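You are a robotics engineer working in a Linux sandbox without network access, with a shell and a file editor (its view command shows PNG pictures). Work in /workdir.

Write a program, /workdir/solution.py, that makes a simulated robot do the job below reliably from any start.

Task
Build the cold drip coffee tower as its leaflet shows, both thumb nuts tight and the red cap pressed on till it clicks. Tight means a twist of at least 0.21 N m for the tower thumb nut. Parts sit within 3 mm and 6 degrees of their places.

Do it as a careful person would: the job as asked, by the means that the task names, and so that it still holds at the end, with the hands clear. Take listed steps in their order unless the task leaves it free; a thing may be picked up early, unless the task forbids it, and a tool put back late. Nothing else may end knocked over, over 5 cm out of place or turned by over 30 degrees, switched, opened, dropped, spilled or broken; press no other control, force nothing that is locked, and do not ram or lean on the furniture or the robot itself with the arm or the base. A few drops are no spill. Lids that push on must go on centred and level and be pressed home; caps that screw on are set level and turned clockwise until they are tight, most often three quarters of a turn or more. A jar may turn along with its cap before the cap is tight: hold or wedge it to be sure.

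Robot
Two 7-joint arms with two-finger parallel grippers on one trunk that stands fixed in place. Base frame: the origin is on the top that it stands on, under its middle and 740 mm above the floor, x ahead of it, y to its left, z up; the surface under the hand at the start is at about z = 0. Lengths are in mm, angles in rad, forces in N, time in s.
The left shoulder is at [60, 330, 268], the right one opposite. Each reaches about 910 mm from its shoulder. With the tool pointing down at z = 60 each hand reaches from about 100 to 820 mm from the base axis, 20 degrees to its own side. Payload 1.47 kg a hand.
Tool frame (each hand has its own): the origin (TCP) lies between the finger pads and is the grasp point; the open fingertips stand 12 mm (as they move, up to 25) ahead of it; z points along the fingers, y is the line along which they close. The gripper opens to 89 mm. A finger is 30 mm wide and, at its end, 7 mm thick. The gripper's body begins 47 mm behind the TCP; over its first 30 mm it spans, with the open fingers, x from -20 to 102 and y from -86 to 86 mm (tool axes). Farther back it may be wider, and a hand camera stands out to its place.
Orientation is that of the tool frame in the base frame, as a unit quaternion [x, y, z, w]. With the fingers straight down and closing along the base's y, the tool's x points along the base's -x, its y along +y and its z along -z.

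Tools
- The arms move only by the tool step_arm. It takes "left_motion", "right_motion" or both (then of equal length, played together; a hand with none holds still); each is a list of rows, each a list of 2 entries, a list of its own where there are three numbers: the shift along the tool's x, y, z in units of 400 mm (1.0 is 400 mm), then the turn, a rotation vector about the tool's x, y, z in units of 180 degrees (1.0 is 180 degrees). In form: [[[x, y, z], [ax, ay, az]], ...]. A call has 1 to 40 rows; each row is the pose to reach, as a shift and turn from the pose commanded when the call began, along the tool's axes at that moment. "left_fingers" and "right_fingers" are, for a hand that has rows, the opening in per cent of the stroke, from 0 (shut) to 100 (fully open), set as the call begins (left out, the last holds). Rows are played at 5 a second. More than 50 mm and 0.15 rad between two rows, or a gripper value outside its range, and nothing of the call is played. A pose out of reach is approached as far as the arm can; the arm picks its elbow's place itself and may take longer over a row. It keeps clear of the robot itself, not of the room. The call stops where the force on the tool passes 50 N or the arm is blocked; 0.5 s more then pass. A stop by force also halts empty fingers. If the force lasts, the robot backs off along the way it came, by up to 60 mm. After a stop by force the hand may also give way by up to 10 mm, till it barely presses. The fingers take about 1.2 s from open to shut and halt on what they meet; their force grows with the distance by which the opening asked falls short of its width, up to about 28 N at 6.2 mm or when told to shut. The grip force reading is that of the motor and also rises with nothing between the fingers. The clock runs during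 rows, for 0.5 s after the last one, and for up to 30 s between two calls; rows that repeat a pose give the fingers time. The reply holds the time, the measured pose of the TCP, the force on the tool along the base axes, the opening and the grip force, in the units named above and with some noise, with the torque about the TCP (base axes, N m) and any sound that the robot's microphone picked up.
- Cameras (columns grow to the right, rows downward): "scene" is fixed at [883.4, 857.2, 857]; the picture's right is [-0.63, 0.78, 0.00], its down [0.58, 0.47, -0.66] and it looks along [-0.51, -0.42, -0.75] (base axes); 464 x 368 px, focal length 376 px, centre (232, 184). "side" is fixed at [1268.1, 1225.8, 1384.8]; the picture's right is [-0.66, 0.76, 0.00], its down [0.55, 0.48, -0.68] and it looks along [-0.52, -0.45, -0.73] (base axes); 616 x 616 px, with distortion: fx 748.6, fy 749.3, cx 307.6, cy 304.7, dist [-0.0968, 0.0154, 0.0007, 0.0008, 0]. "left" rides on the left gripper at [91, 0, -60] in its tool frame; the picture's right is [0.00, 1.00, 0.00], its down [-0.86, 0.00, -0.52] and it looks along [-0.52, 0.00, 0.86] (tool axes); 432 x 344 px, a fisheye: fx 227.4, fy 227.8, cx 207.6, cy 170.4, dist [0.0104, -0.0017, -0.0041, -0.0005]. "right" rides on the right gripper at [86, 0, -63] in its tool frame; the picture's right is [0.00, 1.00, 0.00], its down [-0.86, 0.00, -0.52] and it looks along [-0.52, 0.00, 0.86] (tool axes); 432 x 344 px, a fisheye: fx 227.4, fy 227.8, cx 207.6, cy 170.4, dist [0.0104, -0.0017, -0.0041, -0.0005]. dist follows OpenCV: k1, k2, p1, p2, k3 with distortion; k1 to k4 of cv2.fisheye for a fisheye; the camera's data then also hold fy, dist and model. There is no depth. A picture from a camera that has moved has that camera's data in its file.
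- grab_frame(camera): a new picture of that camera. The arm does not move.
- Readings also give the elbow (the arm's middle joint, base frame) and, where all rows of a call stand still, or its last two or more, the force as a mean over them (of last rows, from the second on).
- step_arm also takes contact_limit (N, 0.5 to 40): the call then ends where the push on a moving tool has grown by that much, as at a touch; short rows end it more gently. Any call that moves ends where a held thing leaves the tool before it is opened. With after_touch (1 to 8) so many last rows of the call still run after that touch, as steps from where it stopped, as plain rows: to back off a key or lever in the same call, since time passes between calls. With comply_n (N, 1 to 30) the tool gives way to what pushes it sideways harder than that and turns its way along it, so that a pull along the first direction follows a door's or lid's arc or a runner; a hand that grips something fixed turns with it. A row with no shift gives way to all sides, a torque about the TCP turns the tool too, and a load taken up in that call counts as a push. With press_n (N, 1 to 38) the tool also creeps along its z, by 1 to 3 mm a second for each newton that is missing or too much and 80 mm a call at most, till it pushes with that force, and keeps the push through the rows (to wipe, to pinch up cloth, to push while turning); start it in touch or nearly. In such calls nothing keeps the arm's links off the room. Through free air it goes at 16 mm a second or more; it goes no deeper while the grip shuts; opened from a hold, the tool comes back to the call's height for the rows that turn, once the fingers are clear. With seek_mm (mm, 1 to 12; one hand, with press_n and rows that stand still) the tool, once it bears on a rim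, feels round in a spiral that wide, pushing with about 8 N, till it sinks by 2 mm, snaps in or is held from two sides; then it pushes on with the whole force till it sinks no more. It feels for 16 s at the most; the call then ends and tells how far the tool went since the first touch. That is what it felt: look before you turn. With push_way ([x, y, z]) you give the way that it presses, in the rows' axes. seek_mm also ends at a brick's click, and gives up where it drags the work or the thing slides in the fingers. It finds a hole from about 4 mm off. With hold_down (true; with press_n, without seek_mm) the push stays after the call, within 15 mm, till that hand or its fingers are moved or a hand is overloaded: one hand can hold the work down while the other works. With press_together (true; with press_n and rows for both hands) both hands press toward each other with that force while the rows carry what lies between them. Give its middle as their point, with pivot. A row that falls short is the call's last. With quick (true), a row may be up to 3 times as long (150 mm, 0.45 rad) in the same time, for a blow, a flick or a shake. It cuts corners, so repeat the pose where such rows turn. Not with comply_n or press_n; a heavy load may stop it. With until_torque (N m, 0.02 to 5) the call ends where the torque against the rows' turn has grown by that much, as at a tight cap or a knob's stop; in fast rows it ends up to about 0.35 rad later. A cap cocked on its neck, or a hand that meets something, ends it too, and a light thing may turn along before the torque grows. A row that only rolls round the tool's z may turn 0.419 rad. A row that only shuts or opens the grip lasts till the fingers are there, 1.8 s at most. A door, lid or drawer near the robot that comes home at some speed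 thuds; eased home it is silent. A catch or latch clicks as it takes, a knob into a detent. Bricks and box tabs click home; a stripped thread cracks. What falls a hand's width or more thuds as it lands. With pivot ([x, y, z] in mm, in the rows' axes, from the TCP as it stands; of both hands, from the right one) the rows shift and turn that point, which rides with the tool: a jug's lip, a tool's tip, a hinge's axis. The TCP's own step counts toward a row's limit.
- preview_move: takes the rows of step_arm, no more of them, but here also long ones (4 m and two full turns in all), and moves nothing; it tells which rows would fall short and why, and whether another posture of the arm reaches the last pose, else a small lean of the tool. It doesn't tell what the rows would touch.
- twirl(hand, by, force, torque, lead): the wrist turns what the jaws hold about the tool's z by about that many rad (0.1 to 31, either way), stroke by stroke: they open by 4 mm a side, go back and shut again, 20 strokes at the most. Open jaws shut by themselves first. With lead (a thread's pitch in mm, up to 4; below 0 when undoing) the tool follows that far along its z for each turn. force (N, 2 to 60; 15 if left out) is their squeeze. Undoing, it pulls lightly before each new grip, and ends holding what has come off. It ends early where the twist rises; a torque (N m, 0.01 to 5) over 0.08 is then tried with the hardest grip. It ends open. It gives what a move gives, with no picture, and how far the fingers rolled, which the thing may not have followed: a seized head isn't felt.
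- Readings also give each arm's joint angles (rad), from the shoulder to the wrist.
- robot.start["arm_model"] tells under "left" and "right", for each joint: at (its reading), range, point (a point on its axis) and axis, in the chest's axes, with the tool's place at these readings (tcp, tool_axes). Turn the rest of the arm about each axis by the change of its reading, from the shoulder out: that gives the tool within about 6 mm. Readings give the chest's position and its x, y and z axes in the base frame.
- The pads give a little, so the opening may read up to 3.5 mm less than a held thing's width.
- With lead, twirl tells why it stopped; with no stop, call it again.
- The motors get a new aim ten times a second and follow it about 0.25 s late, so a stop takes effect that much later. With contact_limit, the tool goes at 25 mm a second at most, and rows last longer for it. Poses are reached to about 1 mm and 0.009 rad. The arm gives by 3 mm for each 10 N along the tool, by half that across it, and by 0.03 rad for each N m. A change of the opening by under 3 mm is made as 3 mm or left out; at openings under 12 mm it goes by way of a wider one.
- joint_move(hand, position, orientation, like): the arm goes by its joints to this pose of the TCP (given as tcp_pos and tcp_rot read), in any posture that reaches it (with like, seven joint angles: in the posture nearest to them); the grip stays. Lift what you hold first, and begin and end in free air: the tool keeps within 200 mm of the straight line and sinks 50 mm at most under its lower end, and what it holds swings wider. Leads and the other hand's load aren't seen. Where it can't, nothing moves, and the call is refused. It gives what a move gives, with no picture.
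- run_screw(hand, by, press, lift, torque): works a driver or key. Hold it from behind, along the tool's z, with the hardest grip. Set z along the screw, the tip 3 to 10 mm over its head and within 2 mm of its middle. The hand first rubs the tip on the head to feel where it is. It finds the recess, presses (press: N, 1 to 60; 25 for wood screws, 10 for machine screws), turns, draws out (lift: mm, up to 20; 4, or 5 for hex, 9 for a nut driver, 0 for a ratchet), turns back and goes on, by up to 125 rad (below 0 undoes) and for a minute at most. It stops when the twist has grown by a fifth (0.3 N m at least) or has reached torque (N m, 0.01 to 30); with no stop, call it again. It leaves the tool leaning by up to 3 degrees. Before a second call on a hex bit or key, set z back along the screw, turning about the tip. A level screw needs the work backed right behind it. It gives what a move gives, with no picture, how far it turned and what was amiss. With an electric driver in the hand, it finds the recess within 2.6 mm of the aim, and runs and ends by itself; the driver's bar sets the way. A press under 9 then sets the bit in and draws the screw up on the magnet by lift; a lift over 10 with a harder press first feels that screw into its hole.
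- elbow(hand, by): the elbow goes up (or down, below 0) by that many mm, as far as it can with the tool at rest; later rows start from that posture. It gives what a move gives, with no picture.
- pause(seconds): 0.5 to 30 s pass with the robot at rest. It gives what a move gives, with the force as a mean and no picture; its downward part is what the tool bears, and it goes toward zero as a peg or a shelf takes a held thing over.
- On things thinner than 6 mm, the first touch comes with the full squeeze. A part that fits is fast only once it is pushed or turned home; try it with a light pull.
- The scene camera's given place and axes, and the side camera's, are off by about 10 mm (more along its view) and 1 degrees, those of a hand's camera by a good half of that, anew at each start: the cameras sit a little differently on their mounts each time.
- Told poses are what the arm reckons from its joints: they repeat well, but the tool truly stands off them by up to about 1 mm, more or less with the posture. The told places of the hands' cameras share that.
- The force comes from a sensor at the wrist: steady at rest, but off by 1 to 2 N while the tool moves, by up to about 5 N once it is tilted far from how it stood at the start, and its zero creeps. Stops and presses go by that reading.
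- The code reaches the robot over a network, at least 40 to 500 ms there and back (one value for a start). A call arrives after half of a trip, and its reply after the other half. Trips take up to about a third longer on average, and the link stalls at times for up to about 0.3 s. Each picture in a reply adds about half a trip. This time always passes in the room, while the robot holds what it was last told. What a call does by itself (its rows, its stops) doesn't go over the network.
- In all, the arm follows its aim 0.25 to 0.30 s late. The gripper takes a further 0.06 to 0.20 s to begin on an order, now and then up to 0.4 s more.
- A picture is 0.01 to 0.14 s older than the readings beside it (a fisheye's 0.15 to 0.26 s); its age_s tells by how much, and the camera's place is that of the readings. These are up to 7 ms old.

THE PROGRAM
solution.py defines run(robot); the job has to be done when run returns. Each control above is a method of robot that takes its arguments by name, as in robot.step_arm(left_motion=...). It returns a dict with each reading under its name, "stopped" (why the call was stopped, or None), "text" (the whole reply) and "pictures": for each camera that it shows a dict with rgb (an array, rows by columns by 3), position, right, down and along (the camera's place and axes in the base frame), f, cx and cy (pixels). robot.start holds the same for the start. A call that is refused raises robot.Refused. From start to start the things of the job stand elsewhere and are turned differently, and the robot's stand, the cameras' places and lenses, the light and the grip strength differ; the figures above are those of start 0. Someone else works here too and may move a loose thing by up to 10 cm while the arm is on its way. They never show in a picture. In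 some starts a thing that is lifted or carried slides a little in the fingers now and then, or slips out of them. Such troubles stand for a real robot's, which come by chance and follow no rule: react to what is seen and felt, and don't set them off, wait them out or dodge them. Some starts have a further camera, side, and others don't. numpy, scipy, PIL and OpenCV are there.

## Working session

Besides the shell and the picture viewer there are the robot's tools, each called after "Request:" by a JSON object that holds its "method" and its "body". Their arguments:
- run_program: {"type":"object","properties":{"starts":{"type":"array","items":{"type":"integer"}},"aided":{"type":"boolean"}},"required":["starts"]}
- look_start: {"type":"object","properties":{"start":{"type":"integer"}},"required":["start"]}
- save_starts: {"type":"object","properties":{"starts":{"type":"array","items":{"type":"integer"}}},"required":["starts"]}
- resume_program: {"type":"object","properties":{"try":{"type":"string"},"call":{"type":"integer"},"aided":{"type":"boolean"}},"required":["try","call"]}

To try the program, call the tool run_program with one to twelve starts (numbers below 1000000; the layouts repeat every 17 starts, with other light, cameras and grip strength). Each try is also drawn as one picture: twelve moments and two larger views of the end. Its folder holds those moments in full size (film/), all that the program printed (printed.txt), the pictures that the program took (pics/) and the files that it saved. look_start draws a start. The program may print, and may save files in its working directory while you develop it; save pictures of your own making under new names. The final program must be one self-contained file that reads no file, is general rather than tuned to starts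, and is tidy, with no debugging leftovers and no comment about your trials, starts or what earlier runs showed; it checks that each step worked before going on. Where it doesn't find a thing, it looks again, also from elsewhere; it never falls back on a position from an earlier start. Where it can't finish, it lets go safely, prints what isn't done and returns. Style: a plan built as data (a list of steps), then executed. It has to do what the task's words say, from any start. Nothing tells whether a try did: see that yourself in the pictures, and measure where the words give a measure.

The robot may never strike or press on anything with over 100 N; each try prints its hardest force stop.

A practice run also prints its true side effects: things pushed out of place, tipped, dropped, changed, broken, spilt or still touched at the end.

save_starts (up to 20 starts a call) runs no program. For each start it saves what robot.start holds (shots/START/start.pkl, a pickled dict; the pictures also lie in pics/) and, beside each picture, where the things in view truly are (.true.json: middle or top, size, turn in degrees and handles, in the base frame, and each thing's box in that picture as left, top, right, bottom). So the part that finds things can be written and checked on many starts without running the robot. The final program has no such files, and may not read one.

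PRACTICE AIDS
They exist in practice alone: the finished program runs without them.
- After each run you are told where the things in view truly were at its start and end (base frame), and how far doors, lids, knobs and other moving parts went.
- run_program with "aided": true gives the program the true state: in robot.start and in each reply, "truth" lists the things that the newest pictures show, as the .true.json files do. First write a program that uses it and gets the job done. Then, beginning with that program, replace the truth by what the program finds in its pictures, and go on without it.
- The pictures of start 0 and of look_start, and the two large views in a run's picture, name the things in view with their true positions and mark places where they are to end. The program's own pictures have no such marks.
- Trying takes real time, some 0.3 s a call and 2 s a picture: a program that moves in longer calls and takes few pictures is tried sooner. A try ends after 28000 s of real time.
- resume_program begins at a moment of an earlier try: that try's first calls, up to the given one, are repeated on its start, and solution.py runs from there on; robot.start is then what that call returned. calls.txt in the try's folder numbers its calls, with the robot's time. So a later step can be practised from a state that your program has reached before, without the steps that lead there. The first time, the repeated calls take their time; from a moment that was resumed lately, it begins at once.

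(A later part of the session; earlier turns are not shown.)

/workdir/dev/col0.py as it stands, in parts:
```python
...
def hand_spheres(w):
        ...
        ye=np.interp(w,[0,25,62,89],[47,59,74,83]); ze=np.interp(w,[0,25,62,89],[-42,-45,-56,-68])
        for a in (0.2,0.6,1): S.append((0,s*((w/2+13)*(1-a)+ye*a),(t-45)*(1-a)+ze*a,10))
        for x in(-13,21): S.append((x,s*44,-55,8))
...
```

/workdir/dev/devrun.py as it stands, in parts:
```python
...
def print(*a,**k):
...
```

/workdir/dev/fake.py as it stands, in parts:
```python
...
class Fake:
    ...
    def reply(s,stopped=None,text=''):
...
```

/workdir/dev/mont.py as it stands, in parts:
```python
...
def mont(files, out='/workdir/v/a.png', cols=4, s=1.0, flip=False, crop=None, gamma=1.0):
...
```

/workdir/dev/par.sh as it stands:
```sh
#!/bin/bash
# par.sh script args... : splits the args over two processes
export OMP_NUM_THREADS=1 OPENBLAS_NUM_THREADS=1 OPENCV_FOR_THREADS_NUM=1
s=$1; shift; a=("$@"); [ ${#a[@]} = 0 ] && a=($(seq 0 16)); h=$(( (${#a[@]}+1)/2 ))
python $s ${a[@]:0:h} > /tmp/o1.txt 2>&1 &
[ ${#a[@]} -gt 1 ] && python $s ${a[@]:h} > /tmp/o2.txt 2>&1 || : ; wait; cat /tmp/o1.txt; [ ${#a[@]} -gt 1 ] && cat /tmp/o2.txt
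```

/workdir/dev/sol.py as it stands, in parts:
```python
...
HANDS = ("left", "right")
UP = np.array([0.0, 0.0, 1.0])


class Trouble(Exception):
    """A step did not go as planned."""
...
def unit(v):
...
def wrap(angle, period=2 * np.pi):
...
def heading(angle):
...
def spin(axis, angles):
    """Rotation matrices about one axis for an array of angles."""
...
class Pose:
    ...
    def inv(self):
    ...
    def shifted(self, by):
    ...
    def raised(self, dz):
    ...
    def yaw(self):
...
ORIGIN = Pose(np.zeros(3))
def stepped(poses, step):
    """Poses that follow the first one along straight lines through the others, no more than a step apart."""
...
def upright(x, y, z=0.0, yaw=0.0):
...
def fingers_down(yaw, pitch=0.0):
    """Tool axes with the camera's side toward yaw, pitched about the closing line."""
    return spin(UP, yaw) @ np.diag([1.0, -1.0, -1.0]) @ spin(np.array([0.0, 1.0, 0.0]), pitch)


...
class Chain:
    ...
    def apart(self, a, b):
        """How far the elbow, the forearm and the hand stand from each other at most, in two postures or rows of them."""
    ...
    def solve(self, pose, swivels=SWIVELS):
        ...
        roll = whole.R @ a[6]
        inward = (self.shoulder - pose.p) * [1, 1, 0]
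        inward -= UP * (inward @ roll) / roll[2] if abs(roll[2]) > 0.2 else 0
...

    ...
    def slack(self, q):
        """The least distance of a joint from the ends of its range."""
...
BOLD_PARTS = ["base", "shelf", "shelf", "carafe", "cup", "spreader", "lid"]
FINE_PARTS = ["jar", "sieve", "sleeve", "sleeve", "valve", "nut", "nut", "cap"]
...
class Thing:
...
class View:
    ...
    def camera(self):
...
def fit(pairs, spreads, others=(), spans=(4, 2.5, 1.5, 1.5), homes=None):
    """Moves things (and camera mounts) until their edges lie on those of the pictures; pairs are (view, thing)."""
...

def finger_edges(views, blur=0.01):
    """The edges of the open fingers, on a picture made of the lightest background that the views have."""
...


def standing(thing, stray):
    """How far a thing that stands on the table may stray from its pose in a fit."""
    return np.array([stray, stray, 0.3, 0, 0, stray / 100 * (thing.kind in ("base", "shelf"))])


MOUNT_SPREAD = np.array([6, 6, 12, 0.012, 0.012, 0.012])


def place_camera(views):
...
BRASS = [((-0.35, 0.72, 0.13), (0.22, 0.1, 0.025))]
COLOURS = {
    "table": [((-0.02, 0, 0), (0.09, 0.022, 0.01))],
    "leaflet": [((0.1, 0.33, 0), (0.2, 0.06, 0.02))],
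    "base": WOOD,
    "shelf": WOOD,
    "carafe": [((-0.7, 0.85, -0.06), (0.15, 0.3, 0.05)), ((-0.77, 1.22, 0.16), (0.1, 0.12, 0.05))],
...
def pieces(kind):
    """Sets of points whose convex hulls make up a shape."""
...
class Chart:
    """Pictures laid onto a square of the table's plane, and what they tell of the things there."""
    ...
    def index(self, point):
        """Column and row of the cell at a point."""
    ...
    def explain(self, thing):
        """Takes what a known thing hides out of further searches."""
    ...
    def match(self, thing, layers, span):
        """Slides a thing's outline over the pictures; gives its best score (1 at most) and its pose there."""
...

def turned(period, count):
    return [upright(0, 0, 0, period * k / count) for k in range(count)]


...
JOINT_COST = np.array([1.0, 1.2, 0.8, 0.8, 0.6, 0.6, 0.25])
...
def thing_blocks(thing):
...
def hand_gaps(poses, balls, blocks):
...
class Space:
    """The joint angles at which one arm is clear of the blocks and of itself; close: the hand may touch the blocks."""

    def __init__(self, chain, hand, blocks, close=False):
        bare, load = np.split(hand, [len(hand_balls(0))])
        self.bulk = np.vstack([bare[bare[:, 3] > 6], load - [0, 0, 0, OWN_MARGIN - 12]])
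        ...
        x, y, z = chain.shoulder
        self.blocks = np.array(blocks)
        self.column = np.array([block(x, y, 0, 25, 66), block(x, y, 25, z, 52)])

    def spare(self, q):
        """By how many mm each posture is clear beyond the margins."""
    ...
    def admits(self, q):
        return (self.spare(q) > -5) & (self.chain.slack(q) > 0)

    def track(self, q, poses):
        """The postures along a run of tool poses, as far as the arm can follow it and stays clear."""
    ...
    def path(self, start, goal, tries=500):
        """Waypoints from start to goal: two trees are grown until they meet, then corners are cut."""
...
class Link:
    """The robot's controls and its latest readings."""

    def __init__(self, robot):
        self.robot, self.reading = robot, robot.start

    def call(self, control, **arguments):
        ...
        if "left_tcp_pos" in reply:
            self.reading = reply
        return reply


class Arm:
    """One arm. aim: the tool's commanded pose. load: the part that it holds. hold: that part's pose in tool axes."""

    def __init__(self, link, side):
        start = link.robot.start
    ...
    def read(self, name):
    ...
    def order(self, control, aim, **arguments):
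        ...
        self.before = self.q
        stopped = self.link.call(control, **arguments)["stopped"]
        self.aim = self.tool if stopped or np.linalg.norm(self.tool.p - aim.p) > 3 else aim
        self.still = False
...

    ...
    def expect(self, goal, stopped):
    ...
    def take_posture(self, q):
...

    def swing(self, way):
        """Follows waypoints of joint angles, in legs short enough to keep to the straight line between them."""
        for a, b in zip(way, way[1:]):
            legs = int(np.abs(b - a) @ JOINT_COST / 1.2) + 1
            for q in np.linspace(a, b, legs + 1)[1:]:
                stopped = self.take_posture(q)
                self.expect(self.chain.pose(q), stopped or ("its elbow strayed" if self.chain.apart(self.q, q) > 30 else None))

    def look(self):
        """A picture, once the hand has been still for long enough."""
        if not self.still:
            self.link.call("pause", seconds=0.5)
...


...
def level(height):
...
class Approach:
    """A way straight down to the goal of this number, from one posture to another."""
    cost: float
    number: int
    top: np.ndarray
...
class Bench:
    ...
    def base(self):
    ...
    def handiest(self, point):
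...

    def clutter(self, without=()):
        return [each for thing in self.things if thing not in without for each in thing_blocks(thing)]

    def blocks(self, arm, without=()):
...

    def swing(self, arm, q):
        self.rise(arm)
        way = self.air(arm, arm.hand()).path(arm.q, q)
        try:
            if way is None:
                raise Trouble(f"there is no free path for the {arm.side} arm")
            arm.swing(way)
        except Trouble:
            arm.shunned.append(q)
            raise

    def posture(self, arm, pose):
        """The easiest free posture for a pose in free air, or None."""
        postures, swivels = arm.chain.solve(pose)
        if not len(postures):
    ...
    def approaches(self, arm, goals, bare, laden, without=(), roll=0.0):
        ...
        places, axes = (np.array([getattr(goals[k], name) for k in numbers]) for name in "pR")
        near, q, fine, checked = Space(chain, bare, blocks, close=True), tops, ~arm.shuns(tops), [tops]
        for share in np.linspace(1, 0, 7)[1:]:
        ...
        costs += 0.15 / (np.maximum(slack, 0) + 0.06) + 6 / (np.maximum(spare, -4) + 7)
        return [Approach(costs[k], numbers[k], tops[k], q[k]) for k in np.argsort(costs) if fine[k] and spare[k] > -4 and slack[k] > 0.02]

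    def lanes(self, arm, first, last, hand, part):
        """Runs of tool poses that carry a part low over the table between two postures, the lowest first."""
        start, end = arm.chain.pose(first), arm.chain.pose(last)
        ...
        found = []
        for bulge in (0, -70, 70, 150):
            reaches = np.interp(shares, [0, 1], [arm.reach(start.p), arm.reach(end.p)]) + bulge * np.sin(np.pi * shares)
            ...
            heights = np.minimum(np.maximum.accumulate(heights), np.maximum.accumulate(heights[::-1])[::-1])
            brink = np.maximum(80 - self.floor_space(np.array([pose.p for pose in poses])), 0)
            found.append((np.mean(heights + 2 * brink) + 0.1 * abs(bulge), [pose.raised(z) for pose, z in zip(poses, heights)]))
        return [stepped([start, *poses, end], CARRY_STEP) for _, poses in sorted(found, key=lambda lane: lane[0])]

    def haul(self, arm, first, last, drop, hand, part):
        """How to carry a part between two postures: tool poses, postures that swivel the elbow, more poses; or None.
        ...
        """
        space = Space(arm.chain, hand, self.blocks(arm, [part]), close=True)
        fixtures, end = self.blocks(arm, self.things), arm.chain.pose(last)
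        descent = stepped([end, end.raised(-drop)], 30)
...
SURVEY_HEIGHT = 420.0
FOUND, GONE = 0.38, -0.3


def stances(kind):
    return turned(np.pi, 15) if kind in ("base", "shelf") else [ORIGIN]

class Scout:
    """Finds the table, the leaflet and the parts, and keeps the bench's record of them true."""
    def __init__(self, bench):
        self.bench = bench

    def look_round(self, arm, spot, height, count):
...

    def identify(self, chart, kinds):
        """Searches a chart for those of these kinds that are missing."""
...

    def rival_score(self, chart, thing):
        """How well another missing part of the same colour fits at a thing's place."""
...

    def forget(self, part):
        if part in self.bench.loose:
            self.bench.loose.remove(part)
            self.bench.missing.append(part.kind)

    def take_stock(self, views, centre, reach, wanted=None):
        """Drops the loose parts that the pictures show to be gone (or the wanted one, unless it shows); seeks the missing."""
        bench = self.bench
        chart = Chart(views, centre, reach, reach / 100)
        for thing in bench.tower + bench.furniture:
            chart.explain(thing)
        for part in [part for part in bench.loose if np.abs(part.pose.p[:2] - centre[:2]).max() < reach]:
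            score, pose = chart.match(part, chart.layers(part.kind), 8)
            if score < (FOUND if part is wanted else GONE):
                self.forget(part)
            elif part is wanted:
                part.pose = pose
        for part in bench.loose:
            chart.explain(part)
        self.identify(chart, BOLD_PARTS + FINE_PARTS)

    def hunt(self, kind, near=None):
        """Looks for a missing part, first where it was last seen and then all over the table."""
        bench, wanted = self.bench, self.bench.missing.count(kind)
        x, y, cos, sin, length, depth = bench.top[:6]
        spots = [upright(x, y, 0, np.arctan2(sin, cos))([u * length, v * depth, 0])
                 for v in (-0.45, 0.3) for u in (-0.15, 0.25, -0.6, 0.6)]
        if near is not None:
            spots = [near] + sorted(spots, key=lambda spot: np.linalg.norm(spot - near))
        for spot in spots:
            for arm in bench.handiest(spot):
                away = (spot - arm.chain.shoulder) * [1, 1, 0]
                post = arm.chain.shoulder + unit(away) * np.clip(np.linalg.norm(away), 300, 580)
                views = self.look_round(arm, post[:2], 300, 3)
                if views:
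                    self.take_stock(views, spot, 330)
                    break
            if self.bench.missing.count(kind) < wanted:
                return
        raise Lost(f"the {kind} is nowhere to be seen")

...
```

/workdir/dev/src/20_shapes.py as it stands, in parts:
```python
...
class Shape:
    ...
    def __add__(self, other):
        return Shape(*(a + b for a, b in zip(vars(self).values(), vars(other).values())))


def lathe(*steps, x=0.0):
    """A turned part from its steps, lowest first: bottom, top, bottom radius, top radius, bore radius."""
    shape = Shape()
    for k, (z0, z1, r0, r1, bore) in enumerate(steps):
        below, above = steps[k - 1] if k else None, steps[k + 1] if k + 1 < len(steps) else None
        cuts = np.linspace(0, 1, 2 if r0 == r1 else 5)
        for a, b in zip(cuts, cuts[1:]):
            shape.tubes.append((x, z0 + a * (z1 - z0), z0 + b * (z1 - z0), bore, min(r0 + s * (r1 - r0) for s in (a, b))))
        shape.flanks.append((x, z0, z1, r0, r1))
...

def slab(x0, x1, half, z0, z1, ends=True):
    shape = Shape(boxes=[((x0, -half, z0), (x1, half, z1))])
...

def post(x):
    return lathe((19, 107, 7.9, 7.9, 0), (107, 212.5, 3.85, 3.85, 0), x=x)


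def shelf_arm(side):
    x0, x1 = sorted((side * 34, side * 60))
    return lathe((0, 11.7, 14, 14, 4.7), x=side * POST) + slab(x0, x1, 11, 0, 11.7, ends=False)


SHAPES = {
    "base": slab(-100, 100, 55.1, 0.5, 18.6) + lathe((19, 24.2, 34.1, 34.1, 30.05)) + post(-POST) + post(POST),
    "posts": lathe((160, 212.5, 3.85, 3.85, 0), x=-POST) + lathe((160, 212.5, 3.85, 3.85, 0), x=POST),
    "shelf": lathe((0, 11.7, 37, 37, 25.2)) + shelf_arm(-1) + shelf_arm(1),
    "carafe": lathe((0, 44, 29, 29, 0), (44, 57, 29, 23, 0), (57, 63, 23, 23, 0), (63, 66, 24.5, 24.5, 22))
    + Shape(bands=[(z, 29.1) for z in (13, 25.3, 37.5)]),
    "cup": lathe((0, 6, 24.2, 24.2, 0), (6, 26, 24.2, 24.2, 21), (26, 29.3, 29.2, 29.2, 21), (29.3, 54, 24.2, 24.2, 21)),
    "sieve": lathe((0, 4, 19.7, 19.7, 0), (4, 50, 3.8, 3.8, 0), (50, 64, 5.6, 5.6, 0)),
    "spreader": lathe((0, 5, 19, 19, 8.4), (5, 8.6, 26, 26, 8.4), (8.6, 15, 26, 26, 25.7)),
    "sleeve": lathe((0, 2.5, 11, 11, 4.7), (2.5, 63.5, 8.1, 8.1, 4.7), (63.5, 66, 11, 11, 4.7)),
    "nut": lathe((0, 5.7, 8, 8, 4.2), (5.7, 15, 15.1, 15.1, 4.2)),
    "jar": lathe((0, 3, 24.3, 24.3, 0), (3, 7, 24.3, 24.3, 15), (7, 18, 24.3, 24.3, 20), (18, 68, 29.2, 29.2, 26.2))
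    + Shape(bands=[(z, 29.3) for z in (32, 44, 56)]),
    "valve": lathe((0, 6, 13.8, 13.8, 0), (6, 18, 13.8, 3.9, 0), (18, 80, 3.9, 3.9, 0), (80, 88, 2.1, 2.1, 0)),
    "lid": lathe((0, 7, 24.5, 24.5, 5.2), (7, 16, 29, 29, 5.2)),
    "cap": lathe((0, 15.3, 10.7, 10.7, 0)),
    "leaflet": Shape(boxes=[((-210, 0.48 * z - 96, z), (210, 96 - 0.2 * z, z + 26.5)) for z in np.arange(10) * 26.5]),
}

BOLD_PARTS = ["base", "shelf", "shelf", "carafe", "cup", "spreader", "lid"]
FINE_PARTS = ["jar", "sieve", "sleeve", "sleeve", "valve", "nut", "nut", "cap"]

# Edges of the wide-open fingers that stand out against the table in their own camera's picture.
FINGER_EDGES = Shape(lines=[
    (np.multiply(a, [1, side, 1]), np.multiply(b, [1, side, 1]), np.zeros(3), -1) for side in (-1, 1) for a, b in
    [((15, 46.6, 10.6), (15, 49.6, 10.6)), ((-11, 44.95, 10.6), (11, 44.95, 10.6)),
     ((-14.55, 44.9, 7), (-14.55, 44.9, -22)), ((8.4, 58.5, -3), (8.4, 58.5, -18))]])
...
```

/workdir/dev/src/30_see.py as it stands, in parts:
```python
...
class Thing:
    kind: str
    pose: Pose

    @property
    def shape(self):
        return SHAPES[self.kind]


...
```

```bash
cd /workdir/runs; for d in 023_*; do n=$(awk '/== .*spreader/{f=1;next} /^==/{f=0} f' $d/notes.txt | grep -c lower); echo -n "$d:$n "; done; echo; for d in 023_*; do n=$(awk '/== .*spreader/{f=1;next} /^==/{f=0} f' $d/notes.txt | grep -c lower); [ $n -gt 20 ] && awk '/== .*spreader/{f=1;next} /^==/{f=0} f' $d/notes.txt | cut -c1-150 | awk '/lower/{printf "%s %s%s%s%s| ",$3,$5,$6,$7,$8;next}{print}'; done; cd ../dev; python - <<'E'
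from viz import *
import collections
C=collections.Counter()
for d in sorted(glob.glob('/workdir/runs/023_*')):
    log=load_log(d+'/log.pkl')
    for k,(n,kw,r) in enumerate(log):
        if r.get('heard'): C[(n,r['heard'],'press_n' in kw)]+=1
        for x in r:
            if 'leant' in x: C[(n,x[:90],str(r[x])[:60],str(r['stopped'])[:40])]+=1
for c in C.items(): print(c)
E
```

```text
023_start136:1 023_start138:1 023_start142:1 023_start143:1 023_start144:1 023_start146:1 023_start149:27 023_start150:1 023_start152:1 
   133 confirm left err [ 0.4  0.1 -0. ] true z 0.0 tilt 0
   135 confirm left err [0.3 0.3 0.2] true z 0.0 tilt 0
PRINT 137 set the spreader: the fingers shut to 0 mm on the spreader
PRINT 141 set the spreader: the spreader is not where it was
   144 confirm left err [ 0.5 -0.1  0. ] true z 0.0 tilt 0
   146 confirm left err [-1.4 -4.9 -0. ] true z 0.0 tilt 0
   152 carry left [ 0.3 -0.4 -0.2  2.5 -0.1  1.  -1.1]
   154 follow_tower 0.68
   154 sight_load 0.24 hold [ 1.8  0.  26.6] tilt 0.1 err [ 1.7 -6.7 -0.3] true z 178.0 tilt 0
   154 sight place-base [0.3 1.2 0. ] base err [ 0.6 -1.  -0.1] true z 0.0 tilt 0
   156 follow_tower 0.67
   156 sight_load 0.24 hold [ 1.6 -0.  26.6] tilt 0.4 err [ 2.  -6.9 -0.3] true z 164.0 tilt 0
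   156 sight place-base [0.4 1.  0. ] base err [ 0.6 -0.6 -0.2] true z 0.0 tilt 0
19.8 [-0.10.10.1]| 19.8 [-0.2-0.3-0.2]| 19.7 [0.10.0.4]| 19.6 [0.10.0.1]| 19.7 [0.3-0.40.1]| 19.7 [-0.1-0.20.1]| 19.6 [0.2-0.10.1]|    179 sight_load 0.22 hold [ 1.5  0.1 26.6] tilt 0.2 err [ 2.1 -6.7  0.3] true z 160.0 tilt 1
19.5 [0.2-0.2-0.1]| 19.5 [0.3-0.1-0.1]| 19.5 [0.2-0.1-0.4]| 19.5 [0.50.-0.1]| 19.5 [0.3-0.20.| 5.8 [-0.1-0.40.1]| 5.9 [-0.4-0.10.2]| 5.8 [0.3-0.30.1]| 5.8 [0.2-0.30.1]| 5.8 [0.1-0.10.| 5.9 [0.1-0.20.2]| 5.8 [0.1-0.2-0.1]|    217 sight_load 0.19 hold [ 1.2 -0.1 26.6] tilt 0.3 err [ 1.7 -6.3 -0.6] true z 148.0 tilt 0
5.7 [-0.1-0.20.1]| 5.6 [0.2-0.20.| 5.6 [0.0.0.2]| 5.7 [0.-0.1-0.3]| 5.6 [-0.2-0.30.]| 5.6 [0.1-0.2-0.2]| 5.5 [0.-0.30.| -0.5 [0.20.10.1]|    243 follow_tower 0.66
   243 inspect spreader 0.57 seen-thought [-1.1  0.4  0.7] err [-0.2 -0.2  0.7] true z 140.0 tilt 0
(('twirl', 'the left forearm leant on something, up to 34 N', '', 'the arm was blocked (forearm on somethin'), 1)
(('step_arm', 'the left forearm leant on something, up to 48 N', '', 'stopped in row 3 (left hand): the arm wa'), 1)
(('joint_move', 'the left forearm leant on something, up to 45 N', '', 'None'), 1)
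(('step_arm', 'the left forearm leant on something, up to 50 N', '', 'stopped in row 2 (left hand): the arm wa'), 1)
(('joint_move', 'the left forearm leant on something, up to 44 N', '', 'None'), 1)
(('twirl', 'the left forearm leant on something, up to 31 N', '', 'the arm was blocked (upper arm on someth'), 1)
(('step_arm', 'the left forearm leant on something, up to 44 N', '', 'stopped in row 3 (left hand): the arm wa'), 1)
(('joint_move', 'the left forearm leant on something, up to 40 N', '', 'stopped (left hand): the arm was blocked'), 1)
(('step_arm', 'the left forearm leant on something, up to 26 N', '', 'stopped in row 1 (left hand): the arm wa'), 1)
(('twirl', 'the left forearm leant on something, up to 16 N', '', 'the arm was blocked (upper arm on someth'), 1)
(('step_arm', 'the left forearm leant on something, up to 29 N', '', 'stopped in row 3 (left hand): the arm wa'), 1)
(('joint_move', 'the left forearm leant on something, up to 30 N', '', 'None'), 1)
(('step_arm', 'the left forearm leant on something, up to 37 N', '', 'stopped in row 2 (left hand): the arm wa'), 1)
(('twirl', 'the left forearm leant on something, up to 8 N', '', 'None'), 1)
(('step_arm', 'the left forearm leant on something, up to 17 N', '', 'None'), 1)
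(('twirl', 'the left forearm leant on something, up to 12 N', '', 'the twist at the wrist rose to the torqu'), 1)
(('step_arm', 'snap', True), 8)
(('twirl', 'the left upper arm leant on something, up to 28 N', '', 'the arm was blocked (upper arm on someth'), 1)
(('step_arm', 'the left upper arm leant on something, up to 57 N', '', 'None'), 1)
(('step_arm', 'the left upper arm leant on something, up to 58 N', '', 'stopped in row 2 (left hand): the arm wa'), 2)
(('joint_move', 'the left upper arm leant on something, up to 55 N', '', 'stopped (left hand): the arm was blocked'), 1)
(('step_arm', 'the left upper arm leant on something, up to 55 N', '', 'stopped in row 1 (left hand): the arm wa'), 1)
(('joint_move', 'the left upper arm leant on something, up to 45 N', '', 'None'), 1)
(('twirl', 'the left upper arm leant on something, up to 32 N', '', 'the arm was blocked (upper arm on someth'), 1)
(('step_arm', 'the left upper arm leant on something, up to 58 N', '', 'stopped in row 4 (left hand): the arm wa'), 1)
(('joint_move', 'the left upper arm leant on something, up to 50 N', '', 'stopped (left hand): the arm was blocked'), 2)
(('step_arm', 'the left upper arm leant on something, up to 53 N', '', 'stopped in row 1 (left hand): the arm wa'), 1)
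(('joint_move', 'the left upper arm leant on something, up to 48 N', '', 'stopped (left hand): the arm was blocked'), 2)
(('step_arm', 'the left upper arm leant on something, up to 51 N', '', 'stopped in row 1 (left hand): the arm wa'), 1)
(('joint_move', 'the left upper arm leant on something, up to 37 N', '', 'None'), 1)
(('twirl', 'the left upper arm leant on something, up to 37 N', '', 'the arm was blocked (upper arm on someth'), 1)
(('step_arm', 'the left upper arm leant on something, up to 55 N', '', 'None'), 1)
(('joint_move', 'the left upper arm leant on something, up to 57 N', '', 'stopped (left hand): the arm was blocked'), 1)
(('step_arm', 'the left upper arm leant on something, up to 58 N', '', 'stopped in row 1 (left hand): the arm wa'), 1)
(('joint_move', 'the left upper arm leant on something, up to 54 N', '', 'stopped (left hand): the arm was blocked'), 1)
(('joint_move', 'the left upper arm leant on something, up to 47 N', '', 'stopped (left hand): the arm was blocked'), 1)
(('joint_move', 'the left upper arm leant on something, up to 44 N', '', 'stopped (left hand): the arm was blocked'), 1)
(('joint_move', 'the left upper arm leant on something, up to 36 N', '', 'None'), 1)
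(('joint_move', 'the left upper arm leant on something, up to 14 N', '', 'None'), 1)
(('twirl', 'the left forearm leant on something, up to 52 N', '', 'the arm was blocked (forearm on somethin'), 1)
(('step_arm', 'the left forearm leant on something, up to 56 N', '', 'stopped in row 3 (left hand): the arm wa'), 1)
(('joint_move', 'the left forearm leant on something, up to 53 N', '', 'stopped (left hand): the arm was blocked'), 1)
(('step_arm', 'the left forearm leant on something, up to 33 N', '', 'None'), 1)
(('joint_move', 'the left forearm leant on something, up to 33 N', '', 'None'), 1)
(('twirl', 'the left forearm leant on something, up to 38 N', '', 'None'), 1)
(('step_arm', 'the left forearm leant on something, up to 10 N', '', 'None'), 1)
(('twirl', 'the left forearm leant on something, up to 11 N', '', 'the twist at the wrist rose to the torqu'), 1)
(('pause', 'thud', False), 1)
(('twirl', 'the left upper arm leant on something, up to 26 N', '', 'the arm was blocked (upper arm on someth'), 1)
(('step_arm', 'the left upper arm leant on something, up to 20 N', '', 'None'), 1)
(('step_arm', 'the left upper arm leant on something, up to 7 N', '', 'None'), 1)
(('twirl', 'the left upper arm leant on something, up to 26 N', '', 'the arm was blocked; the commanded pose '), 1)
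(('twirl', 'the left upper arm leant on something, up to 19 N', '', 'None'), 1)
(('step_arm', 'thud', False), 2)
(('twirl', 'the left upper arm leant on something, up to 36 N', '', 'None'), 1)
(('twirl', 'the left upper arm leant on something, up to 40 N', '', 'the arm was blocked (upper arm on someth'), 1)
(('step_arm', 'the left upper arm leant on something, up to 48 N', '', 'None'), 1)
(('step_arm', 'the left upper arm leant on something, up to 55 N', '', 'stopped in row 2 (left hand): the arm wa'), 1)
(('joint_move', 'the left upper arm leant on something, up to 27 N', '', 'None'), 1)
(('twirl', 'the left upper arm leant on something, up to 57 N', '', 'the arm was blocked (upper arm on someth'), 2)
(('step_arm', 'the left upper arm leant on something, up to 17 N', '', 'None'), 2)
(('step_arm', 'the left upper arm leant on something, up to 11 N', '', 'None'), 2)
(('step_arm', 'the left upper arm leant on something, up to 47 N', '', 'stopped in row 5 (left hand): the arm wa'), 1)
(('joint_move', 'the left upper arm leant on something, up to 31 N', '', 'None'), 1)
(('step_arm', 'the left upper arm leant on something, up to 21 N', '', 'None'), 1)
(('twirl', 'the left upper arm leant on something, up to 47 N', '', 'the arm was blocked (upper arm on someth'), 1)
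(('step_arm', 'the left upper arm leant on something, up to 24 N', '', 'None'), 1)
(('twirl', 'the left upper arm leant on something, up to 56 N', '', 'the arm was blocked (upper arm on someth'), 1)
(('step_arm', 'the left upper arm leant on something, up to 43 N', '', 'None'), 1)
(('step_arm', 'the left upper arm leant on something, up to 29 N', '', 'None'), 1)
(('twirl', 'the left upper arm leant on something, up to 82 N', '', 'the arm was blocked (upper arm on someth'), 1)
(('step_arm', 'the left upper arm leant on something, up to 45 N', '', 'stopped in row 2 (left hand): the arm wa'), 1)
(('joint_move', 'the left upper arm leant on something, up to 51 N', '', 'stopped (left hand): the arm was blocked'), 1)
(('step_arm', 'the left upper arm leant on something, up to 15 N', '', 'None'), 3)
(('twirl', 'the left upper arm leant on something, up to 85 N', '', 'the arm was blocked (upper arm on someth'), 1)
(('step_arm', 'the left upper arm leant on something, up to 23 N', '', 'None'), 1)
(('twirl', 'the left upper arm leant on something, up to 21 N', '', 'None'), 1)
(('twirl', 'the left upper arm leant on something, up to 9 N', '', 'the twist at the wrist rose to the torqu'), 1)
(('step_arm', 'the left upper arm leant on something, up to 12 N', '', 'None'), 1)
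(('twirl', 'the left upper arm leant on something, up to 10 N', '', 'the twist at the wrist rose to the torqu'), 1)
```

```bash
cd /workdir/dev; cp -r src old/src_024pre; python - <<'E'
import re
p='src/20_shapes.py'; s=open(p).read()
a=s.index('def post(x):'); b=s.index('BOLD_PARTS')
s=s[:a]+'''def post(x):
    return lathe((18.2, 106.7, 7.7, 7.7, 0), (106.7, 212, 3.87, 3.87, 0)).moved(x)


def shelf_arm(side):
    x0, x1 = sorted((side * 34, side * 60))
    return lathe((0.6, 11.5, 13.9, 13.9, 4.8)).moved(side * POST) + slab(x0, x1, 10.8, 0.6, 11.5, ends=False)


def banded(radius, *heights):
    return Shape(bands=[(z, radius) for z in heights])


TIP = lathe((160, 212, 3.87, 3.87, 0))
SHAPES = {
    "base": slab(-100, 100, 55.1, 0.3, 17.8) + lathe((18.2, 24.2, 34, 34, 30.3)) + post(-POST) + post(POST),
    "posts": TIP.moved(-POST) + TIP.moved(POST),
    "shelf": lathe((0.6, 11.5, 36.9, 36.9, 25.4)) + shelf_arm(-1) + shelf_arm(1),
    "carafe": lathe((0.4, 44.1, 28.9, 28.9, 0), (44.1, 57.1, 28.9, 23.2, 0), (57.1, 63.2, 23.2, 23.2, 0),
                    (63.2, 65.9, 25, 25, 22.1)) + banded(29, 13.2, 25.4, 37.6),
    "cup": lathe((0.5, 6, 24.2, 24.2, 0), (6, 26.4, 24.2, 24.2, 20.9), (26.4, 29.5, 29.3, 29.3, 20.9),
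                 (29.5, 53.9, 24.2, 24.2, 20.9)),
    "sieve": lathe((0, 4.2, 19.6, 19.6, 0), (4.2, 50, 4, 4, 0), (50, 63.6, 5.7, 5.7, 0)),
    "spreader": lathe((0, 5.7, 19, 19, 8.4), (5.7, 8.8, 25.9, 25.9, 8.4), (8.8, 15, 25.9, 25.9, 25.7)),
    "sleeve": lathe((0.6, 2.5, 10.9, 10.9, 4.7), (2.5, 63.3, 7.8, 7.8, 4.7), (63.3, 65.9, 10.9, 10.9, 4.7)),
    "nut": lathe((0, 5.8, 8, 8, 4.2), (5.8, 14.9, 15, 15, 4.2)),
    "jar": lathe((0.2, 3, 23.9, 23.9, 0), (3, 7, 23.9, 23.9, 14.9), (7, 18, 23.9, 23.9, 20), (18, 68, 29.3, 29.3, 26.2))
    + banded(29.4, 32.4, 44.4, 56.4),
    "valve": lathe((0.4, 6.2, 13.9, 13.9, 0), (6.2, 18, 13.9, 3.8, 0), (18, 80, 3.8, 3.8, 0), (80, 87.8, 2.1, 2.1, 0)),
    "lid": lathe((0, 6.6, 24.5, 24.5, 5), (6.6, 15.6, 28.9, 28.9, 5)),
    "cap": lathe((0.2, 14.9, 10.55, 10.55, 0)),
    "leaflet": Shape(boxes=[((-210, 0.48 * z - 96, z), (210, 96 - 0.2 * z, z + 26.5)) for z in np.arange(10) * 26.5]),
}

'''+s[b:]
s=s.replace('''        return Shape(*(a + b for a, b in zip(vars(self).values(), vars(other).values())))
''','''        return Shape(*(a + b for a, b in zip(vars(self).values(), vars(other).values())))

    def moved(self, dx, dz=0.0):
        """The shape at another place along x and z, without its bands."""
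        by = np.array([dx, 0, dz])
        return Shape([(x + dx, z0 + dz, z1 + dz, *rest) for x, z0, z1, *rest in self.tubes],
                     [(low + by, high + by) for low, high in self.boxes],
                     [(x + dx, z + dz, *rest) for x, z, *rest in self.rims],
                     [(x + dx, z0 + dz, z1 + dz, *rest) for x, z0, z1, *rest in self.flanks],
                     [(a + by, b + by, *rest) for a, b, *rest in self.lines])
''')
s=s.replace('def lathe(*steps, x=0.0):','def lathe(*steps):')
a=s.index('def lathe'); b=s.index('def slab')
s=s[:a]+s[a:b].replace('append((x, ','append((0, ')+s[b:]
open(p,'w').write(s)
p='src/30_see.py'; s=open(p).read()
s=s.replace('''    pose: Pose

    @property
    def shape(self):
        return SHAPES[self.kind]
''','''    pose: Pose
    shape: Shape = None

    def __post_init__(self):
        self.shape = self.shape or SHAPES[self.kind]
''')
open(p,'w').write(s)
E
cat > t1.py <<'E'
from st import *
ims=[]
for k in (144,146,154,156):
    v,tower,loose,load,d=state('023_start149',k)
    t=[x for x in truth_things(v.truth) if x.kind=='spreader'][0]
    est=[x for x in loose if x.kind=='spreader'][0]
    for th in (t,est):
        e=edges_of(v,th,tower).search(1.5); ims.append(show(e,box=300,pad=25,gamma=.5,label=f'{k} {agreement([e]):.2f}'))
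mont(ims,cols=4)
E
python t1.py
```

```text
(no output)
```

View /workdir/v/a.png

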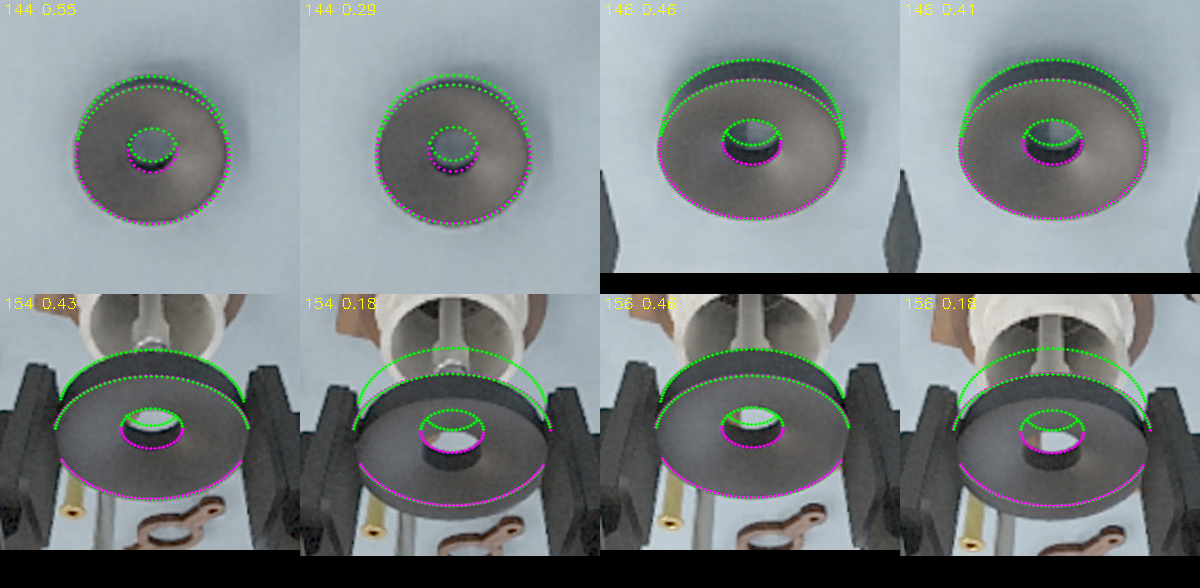

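```bash
cd /workdir/dev; cat > ed.py <<'E'
"""tiny edit helpers"""
class F:
    def __init__(s,name): s.p=f'/workdir/dev/src/{name}.py'; s.s=open(s.p).read()
    def rep(s,a,b,n=1):
        assert s.s.count(a)==n,(s.s.count(a),a); s.s=s.s.replace(a,b); return s
    def span(s,a,b,new):
        assert s.s.count(a)==1,(s.s.count(a),a); i=s.s.index(a); j=s.s.index(b,i+1) if b else len(s.s); s.s=s.s[:i]+new+s.s[j:]; return s
    def __enter__(s): return s
    def __exit__(s,t,*a):
        if t is None: open(s.p,'w').write(s.s)
E
python - <<'E'
from ed import F
with F('00_head') as f:
    f.rep('UP = np.array([0.0, 0.0, 1.0])\n','UP = np.array([0.0, 0.0, 1.0])\nFLAT = np.array([1.0, 1.0, 0.0])\n')
    f.rep("spin(np.array([0.0, 1.0, 0.0]), pitch)","spin(heading(np.pi / 2), pitch)")
with F('30_see') as f:
    f.rep('''def finger_edges(''','''def best_fit(views, kind, poses, spread, others, spans=(4, 2.5, 1.5, 1.5)):
    """Fits a part from each of several poses; gives the best agreement and the pose that has it."""
    trials = [Thing(kind, pose) for pose in poses]
    scores = [agreement(fit([(view, trial) for view in views], {trial: spread}, others, spans)) for trial in trials]
    return max(scores), trials[np.argmax(scores)].pose


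def finger_edges(''')
    f.span('def standing(','MOUNT_SPREAD =','''def standing(thing, stray):
    """How far a thing that rests on the table may stray from its pose in a fit."""
    vertical = np.abs(thing.pose.R[2]) > 0.7
    turns = thing.kind in ("base", "shelf") or not vertical[2]
    return np.r_[np.where(vertical, 0.3, stray), vertical * turns * stray / 100]


''')
with F('35_find') as f:
    f.span('def turned(',None,'''SIDE_TILTS = dict.fromkeys(["carafe", "spreader", "sleeve", "nut", "jar", "lid", "cap"], np.pi / 2) | {
    "cup": 1.38, "sieve": 1.8, "valve": 1.71}
FLAT_PARTS = ("spreader", "nut", "lid", "cap")


def resting(kind, tilt, yaw):
    """The pose of a part that rests on the table at the origin, its axis tilted toward yaw."""
    axes = spin(heading(np.pi / 2), tilt)
    points = np.vstack(pieces(kind)) @ axes.T
    middle = (points.min(0) + points.max(0)) / 2
    return upright(0, 0, 0, yaw) @ Pose(-middle * FLAT - min(points[:, 2].min(), 0) * UP, axes)


def stances(kind, fallen=False):
    """Sets of poses at the origin in which a thing may be found: upright and, after a fall, on its side or head."""
    if kind not in SIDE_TILTS:
        return [[upright(0, 0, 0, yaw) for yaw in np.arange(15) * np.pi / 15]]
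    if not fallen:
        return [[ORIGIN]]
    sideways = [resting(kind, SIDE_TILTS[kind], yaw) for yaw in np.arange(36) * np.pi / 18]
    return [[ORIGIN], sideways] + [[resting(kind, np.pi, 0)]] * (kind in FLAT_PARTS)
''')
with F('40_space') as f:
    f.rep('''    def __init__(self, chain, hand, blocks, close=False):
''','''    def __init__(self, chain, hand, blocks, close=False, leeway=5.0):
''')
    f.rep("        self.blocks = np.array(blocks)\n","        self.blocks, self.leeway = np.array(blocks), leeway\n")
    f.rep("(self.spare(q) > -5)","(self.spare(q) > -self.leeway)")
with F('50_arm') as f:
    f.rep('''"""The robot's controls and its latest readings."""''','''"""The robot's controls, its latest readings and what it has heard."""''')
    f.rep("self.robot, self.reading = robot, robot.start","self.robot, self.reading, self.heard = robot, robot.start, \"\"")
    f.rep('''            self.reading = reply
        return reply
''','''            self.reading = reply
        self.heard += str(reply.get("heard", ""))
        return reply

    @property
    def clicked(self):
        return "snap" in self.heard or "click" in self.heard
''')
    f.rep('''        stopped = self.link.call(control, **arguments)["stopped"]
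''','''        reply = self.link.call(control, **arguments)
        stopped = reply["stopped"] or next((f"blocked, {line}" for line in reply if "leant on" in line), None)
''')
    f.span('    def swing(','    def look(','''    def swing(self, way):
        """Follows waypoints of joint angles in short legs; tells whether the elbow kept to them."""
        for a, b in zip(way, way[1:]):
            legs = int(np.abs(b - a) @ JOINT_COST / 1.2) + 1
            for q in np.linspace(a, b, legs + 1)[1:]:
                self.expect(self.chain.pose(q), self.take_posture(q))
                if self.chain.apart(self.q, q) > 30:
                    return False
        return True

''')
    f.s=f.s.replace("* [1, 1, 0]","* FLAT")
with F('55_bench') as f:
    f.rep('''"""A way straight down to the goal of this number, from one posture to another."""
    cost: float
    number: int''','''"""A way straight down to a goal of the tool, from one posture to another."""
    cost: float
    goal: Pose''')
    f.span('''    def swing(self, arm, q):''','    def posture(','''    def swing(self, arm, q):
        self.rise(arm)
        air = self.air(arm, arm.hand())
        arm.shunned.append(q)
        for _ in range(3):
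            way = air.path(arm.q, q)
            if way is None:
                break
            if arm.swing(way):
                arm.shunned.pop()
                return
        raise Trouble(f"there is no free path for the {arm.side} arm")

''')
    f.rep("Space(chain, bare, blocks, close=True), tops","Space(chain, bare, blocks + level(0), close=True), tops")
    f.rep('''        return [Approach(costs[k], numbers[k], tops[k], q[k]) for k in np.argsort(costs) if fine[k] and spare[k] > -4 and slack[k] > 0.02]
''','''        fine &= (spare > -4) & (slack > 0.02)
        return [Approach(costs[k], goals[numbers[k]], tops[k], q[k]) for k in np.argsort(costs) if fine[k]]

    def roll_room(self, arm, goal, part, side):
        """How far the hand can roll to one side about a goal at a part."""
        poses = [goal @ upright(0, 0, 0, side * angle) for angle in np.arange(8) * 0.2]
        hand, blocks = arm.hand(), self.blocks(arm, [part])
        reached = len(Space(arm.chain, hand, blocks, close=True).track(arm.q, poses))
        return 0.2 * max(np.cumprod(hand_gaps(poses, hand, blocks) > 2)[:reached].sum() - 1, 0)
''')
    f.rep('''"""Runs of tool poses that carry a part low over the table between two postures, the lowest first."""''',
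          '''"""Runs of tool poses that carry a part between two postures: short, low and far from the table's edge first."""''')
    f.rep("for bulge in (0, -70, 70, 150):","for bulge in (0, -70, -140, 70, 150):")
    f.span("            brink = np.maximum(80","        return [stepped([start",'''            places = np.array([pose.p for pose in poses])
            length = 100 + np.linalg.norm(np.diff(places, axis=0), axis=1).sum()
            risk = length * np.mean(heights + 3 * np.maximum(150 - self.floor_space(places), 0))
            found.append((risk, [pose.raised(z) for pose, z in zip(poses, heights)]))
''')
    f.rep("def haul(self, arm, first, last, drop, hand, part):","def haul(self, arm, first, last, drop, hand, part, leeway=5.0):")
    f.rep("self.blocks(arm, [part]), close=True)\n        fixtures","self.blocks(arm, [part]) + level(0), True, leeway)\n        fixtures")
    f.rep('''    def clutter(self, without=()):
        return [each for thing in self.things if thing not in without for each in thing_blocks(thing)]
''','''    def besides(self, *parts):
        return [thing for thing in self.things if thing not in parts]

    def clutter(self, without=()):
        return [each for thing in self.besides(*without) for each in thing_blocks(thing)]
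''')
    f.s=f.s.replace("* [1, 1, 0]","* FLAT")
with F('10_kin') as f: f.s=f.s.replace("* [1, 1, 0]","* FLAT")
with F('60_scout') as f:
    f.span('def stances(','class Scout','')
    f.rep("FOUND, GONE = 0.38, -0.3\n","FOUND, GONE = 0.38, -0.3\nFRAME = (\"base\", \"shelf\", \"sleeve\", \"nut\")\n")
    f.rep("        self.bench = bench\n","        self.bench, self.last_seen = bench, {}\n")
    f.span('    def identify(','    def rival_score','''    def identify(self, chart, kinds, fallen=False):
        """Searches a chart for those of these kinds that are missing."""
        bench = self.bench
        allowed = bench.floor_space(chart.ground) > 0
        for kind in kinds:
            if kind not in bench.missing:
                continue
            trials = [trial for poses in stances(kind, fallen)
                      for trial in chart.search(kind, poses, allowed, 5 if COLOURS[kind] is BRASS else 2)]
            for score, thing in sorted(trials, key=lambda trial: -trial[0]):
                if score > FOUND and score + 0.05 > self.rival_score(chart, thing):
                    chart.explain(thing)
                    bench.missing.remove(kind)
                    (bench.tower if kind == "base" else bench.loose).append(thing)
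                    break

''')
    f.span('    def forget(',None,'''    def forget(self, part):
        if part in self.bench.loose:
            self.bench.loose.remove(part)
            self.bench.missing.append(part.kind)
            self.last_seen[part.kind] = part.pose.p * FLAT

    def take_stock(self, views, centre, reach, wanted=None):
        """Drops the loose parts that the pictures show to be gone (or the wanted one, unless it shows); gives their chart."""
        bench = self.bench
        chart = Chart(views, centre, reach, reach / 100)
        for thing in bench.tower + bench.furniture:
            chart.explain(thing)
        for part in [part for part in bench.loose if np.abs(part.pose.p[:2] - centre[:2]).max() < reach]:
            score, pose = chart.match(part, chart.layers(part.kind), 8)
            if score < (FOUND if part is wanted else GONE):
                self.forget(part)
            elif part is wanted:
                part.pose = pose
        for part in bench.loose:
            chart.explain(part)
        return chart

    def look_over(self, spot, height):
        """Pictures all round from as nearly over a spot as an arm gets."""
        for arm in self.bench.handiest(spot):
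            away = (spot - arm.chain.shoulder) * FLAT
            post = arm.chain.shoulder + unit(away) * np.clip(np.linalg.norm(away), 280, 600)
            views = self.look_round(arm, post[:2], height, 3)
            if len(views) > 1:
                return views
        return []

    def hunt(self, kind):
        """Looks for a missing part, first where it was last seen and then all over the table."""
        bench, wanted = self.bench, self.bench.missing.count(kind)
        x, y, cos, sin, length, depth = bench.top[:6]
        spots = [upright(x, y, 0, np.arctan2(sin, cos))([u * length, v * depth, 0])
                 for v in (-0.45, 0.3) for u in (-0.15, 0.25, -0.6, 0.6)]
        if kind in self.last_seen:
            near = self.last_seen[kind]
            spots = [near] + sorted(spots, key=lambda spot: np.linalg.norm(spot - near))
        for spot in spots:
            views = self.look_over(spot, 300) or self.look_over(spot, SURVEY_HEIGHT)
            if views:
                chart, known = self.take_stock(views, spot, 330), list(bench.loose)
                self.identify(chart, BOLD_PARTS + FINE_PARTS, fallen=True)
                for part in bench.loose[len(known):]:
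                    self.examine(part, views)
            if bench.missing.count(kind) < wanted:
                return

    def examine(self, part, far_views):
        """Finds out from close by which way up a part rests."""
        middle, others = part.pose(np.vstack(pieces(part.kind))).mean(0) * FLAT, self.bench.besides(part)
        views = self.look_over(middle, 140) or self.look_over(middle, 200) or far_views
        chart = Chart(views, middle, 150, 2)
        for thing in others:
            chart.explain(thing)
        layers, verdicts = chart.layers(part.kind), []
        for poses in stances(part.kind, fallen=True):
            matches = sorted((chart.match(Thing(part.kind, pose.shifted(middle)), layers, 30) for pose in poses),
                             key=lambda match: -match[0])
            for score, pose in matches[:4]:
                borne, pose = best_fit(views, part.kind, [pose], standing(Thing(part.kind, pose), 10), others, (6, 4, 2.5, 1.5))
                verdicts.append((borne + 0.5 * score + 0.02 * (pose.tilt < 0.1), score, pose))
        _, score, part.pose = max(verdicts, key=lambda verdict: verdict[0])
        if score < 0.7 * FOUND:
            self.forget(part)

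    def measure(self, view, part, stray):
        """Fits a part on the table to one picture, from several places along the line of sight."""
        toward = unit((view.camera.p - part.pose.p) * FLAT)
        poses = [part.pose.shifted(by * toward) for by in (0, -4, 4)]
        _, part.pose = best_fit([view], part.kind, poses, standing(part, stray), self.bench.besides(part))

    def follow_tower(self, view):
        """Measures the base anew, together with the frame that is built on it; all the tower's parts move along."""
        bench = self.bench
        seats = [bench.base.pose.inv() @ part.pose for part in bench.tower]
        shapes = [(part.shape if part.kind in FRAME else Shape(part.shape.tubes)).moved(*seat.p[::2])
                  for part, seat in zip(bench.tower, seats)]
        whole, others = Thing("base", bench.base.pose, sum(shapes, Shape())), bench.besides(*bench.tower)

        def refit():
            home = upright(*whole.pose.p[:2], 0, whole.pose.yaw)
            return agreement(fit([(view, whole)], {whole: np.array([3, 3, 0.5, 0, 0, 0.03])}, others,
                                 (6, 4, 2.5, 1.5, 1.5), {whole: home}))

        score = refit()
        for part, seat in zip(bench.tower, seats):
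            part.pose = whole.pose @ seat
        return score
''')
    f.s=f.s.replace("* [1, 1, 0]","* FLAT")
E
cat > ev1.py <<'E'
"""offline: follow_tower / confirm / inspect on logged looks"""
from st import *
import time,types
SEAT={'carafe':20,'cup':92,'sieve':96,'spreader':140,'sleeve':118,'jar':178,'valve':182,'lid':240,'cap':263}
class B:
    things=Bench.things; base=Bench.base; besides=Bench.besides
def bench_of(tower,loose):
    b=B(); b.tower,b.loose,b.furniture=tower,loose,[]; return b
def nominal(tower,base):
    old=tower[0].pose; tower[0].pose=base
    for t in tower[1:]:
        x=(old.inv()@t.pose).p[0]; t.pose=base@upright(np.round(x/70)*70,0,SEAT.get(t.kind,t.pose.p[2]))
if __name__=='__main__':
  rng=np.random.default_rng(0); out=[]
  for run in sys.argv[1:]:
    L,(V,M,log)=looks(run); ks={v.k for v in V}
    for l in L:
        if l['tag'] not in('sight','inspect'): continue
        k=min([k for k in ks if k>l['n']],default=None)
        if k is None: continue
        v,tower,loose,load,d=state(run,k); T=[t for t in truth_things(v.truth) if t.kind=='base']
        if not T or len(tower)>14 or ('143' in run and k>360): continue
        true=T[0].pose; yaw=tower[0].pose.yaw+wrap(true.yaw-tower[0].pose.yaw,np.pi); row=[len(tower)]
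        start_=upright(*(true.p[:2]+rng.normal(size=2)*1.0),0,yaw+rng.normal()*.01)
        for fr in (('base',),('base','shelf'),('base','shelf','sleeve','nut')):
            sol.FRAME=fr; nominal(tower,start_); sc=Scout(bench_of(tower,loose)).follow_tower(v)
            row+=[sc,np.linalg.norm((tower[0].pose.p-true.p)[:2]),abs(tower[0].pose.yaw-yaw+np.pi)%(2*np.pi)-np.pi]
        nominal(tower,upright(*(true.p[:2]+60*heading(rng.uniform(0,7))[:2]),0,yaw)); row.append(Scout(bench_of(tower,loose)).follow_tower(v))
        out.append(row)
  pickle.dump(out,open(f'/tmp/ev1_{sys.argv[1]}.pkl','wb'))
E
rm -f /tmp/ev1_*; time ./par.sh ev1.py $(ls ../runs | grep ^023); python - <<'E'
import pickle,glob,numpy as np
np.set_printoptions(precision=2,suppress=True,linewidth=200)
A=np.array(sum([pickle.load(open(f,'rb')) for f in glob.glob('/tmp/ev1_*')],[]))
for n in np.unique(A[:,0]):
    a=A[A[:,0]==n]; print(int(n),len(a),*[f'| sc {a[:,1+3*j].min():.2f} {np.median(a[:,1+3*j]):.2f} err {np.median(a[:,2+3*j]):.2f} {a[:,2+3*j].max():.2f}' for j in range(3)],f'| off {np.median(a[:,-1]):.2f} {a[:,-1].max():.2f}')
E
```

```text
1 18 | sc 0.43 0.55 err 0.91 1.31 | sc 0.43 0.55 err 0.91 1.31 | sc 0.43 0.55 err 0.91 1.31 | off 0.08 0.19
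2 27 | sc 0.48 0.59 err 0.78 1.88 | sc 0.48 0.59 err 0.78 1.88 | sc 0.48 0.59 err 0.78 1.88 | off 0.09 0.20
3 27 | sc 0.48 0.57 err 0.79 1.47 | sc 0.44 0.52 err 0.78 1.41 | sc 0.45 0.53 err 0.76 1.41 | off 0.08 0.16
4 27 | sc 0.49 0.56 err 0.83 1.53 | sc 0.45 0.53 err 0.83 1.52 | sc 0.46 0.53 err 0.83 1.52 | off 0.08 0.18
5 27 | sc 0.49 0.56 err 0.90 1.48 | sc 0.46 0.52 err 0.84 1.46 | sc 0.45 0.52 err 0.84 1.46 | off 0.08 0.16
6 27 | sc 0.47 0.51 err 0.81 1.38 | sc 0.43 0.49 err 0.79 1.40 | sc 0.43 0.49 err 0.78 1.40 | off 0.08 0.28
7 27 | sc 0.42 0.52 err 0.73 1.58 | sc 0.43 0.48 err 0.78 1.62 | sc 0.43 0.48 err 0.71 1.55 | off 0.08 0.17
8 27 | sc 0.45 0.60 err 0.81 1.80 | sc 0.44 0.54 err 0.87 1.75 | sc 0.44 0.52 err 0.86 1.71 | off 0.09 0.22
9 32 | sc 0.28 0.53 err 0.83 1.78 | sc 0.41 0.52 err 0.89 1.56 | sc 0.41 0.52 err 0.90 1.60 | off 0.08 0.12
10 67 | sc 0.23 0.53 err 0.97 5.31 | sc 0.41 0.50 err 0.85 1.76 | sc 0.40 0.50 err 0.84 1.76 | off 0.07 0.22
11 61 | sc 0.29 0.59 err 1.10 2.65 | sc 0.42 0.53 err 0.91 1.64 | sc 0.44 0.53 err 0.90 1.60 | off 0.07 0.16
12 24 | sc 0.50 0.60 err 1.12 2.19 | sc 0.41 0.52 err 0.99 2.06 | sc 0.43 0.53 err 0.85 1.76 | off 0.09 0.16
13 24 | sc 0.46 0.58 err 1.19 1.89 | sc 0.39 0.50 err 0.97 1.67 | sc 0.42 0.51 err 0.86 1.51 | off 0.10 0.19
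14 28 | sc 0.45 0.61 err 1.10 1.94 | sc 0.37 0.52 err 0.89 1.49 | sc 0.39 0.54 err 0.86 1.31 | off 0.08 0.14
real	4m44.432s
user	7m45.229s
sys	0m30.220s
```

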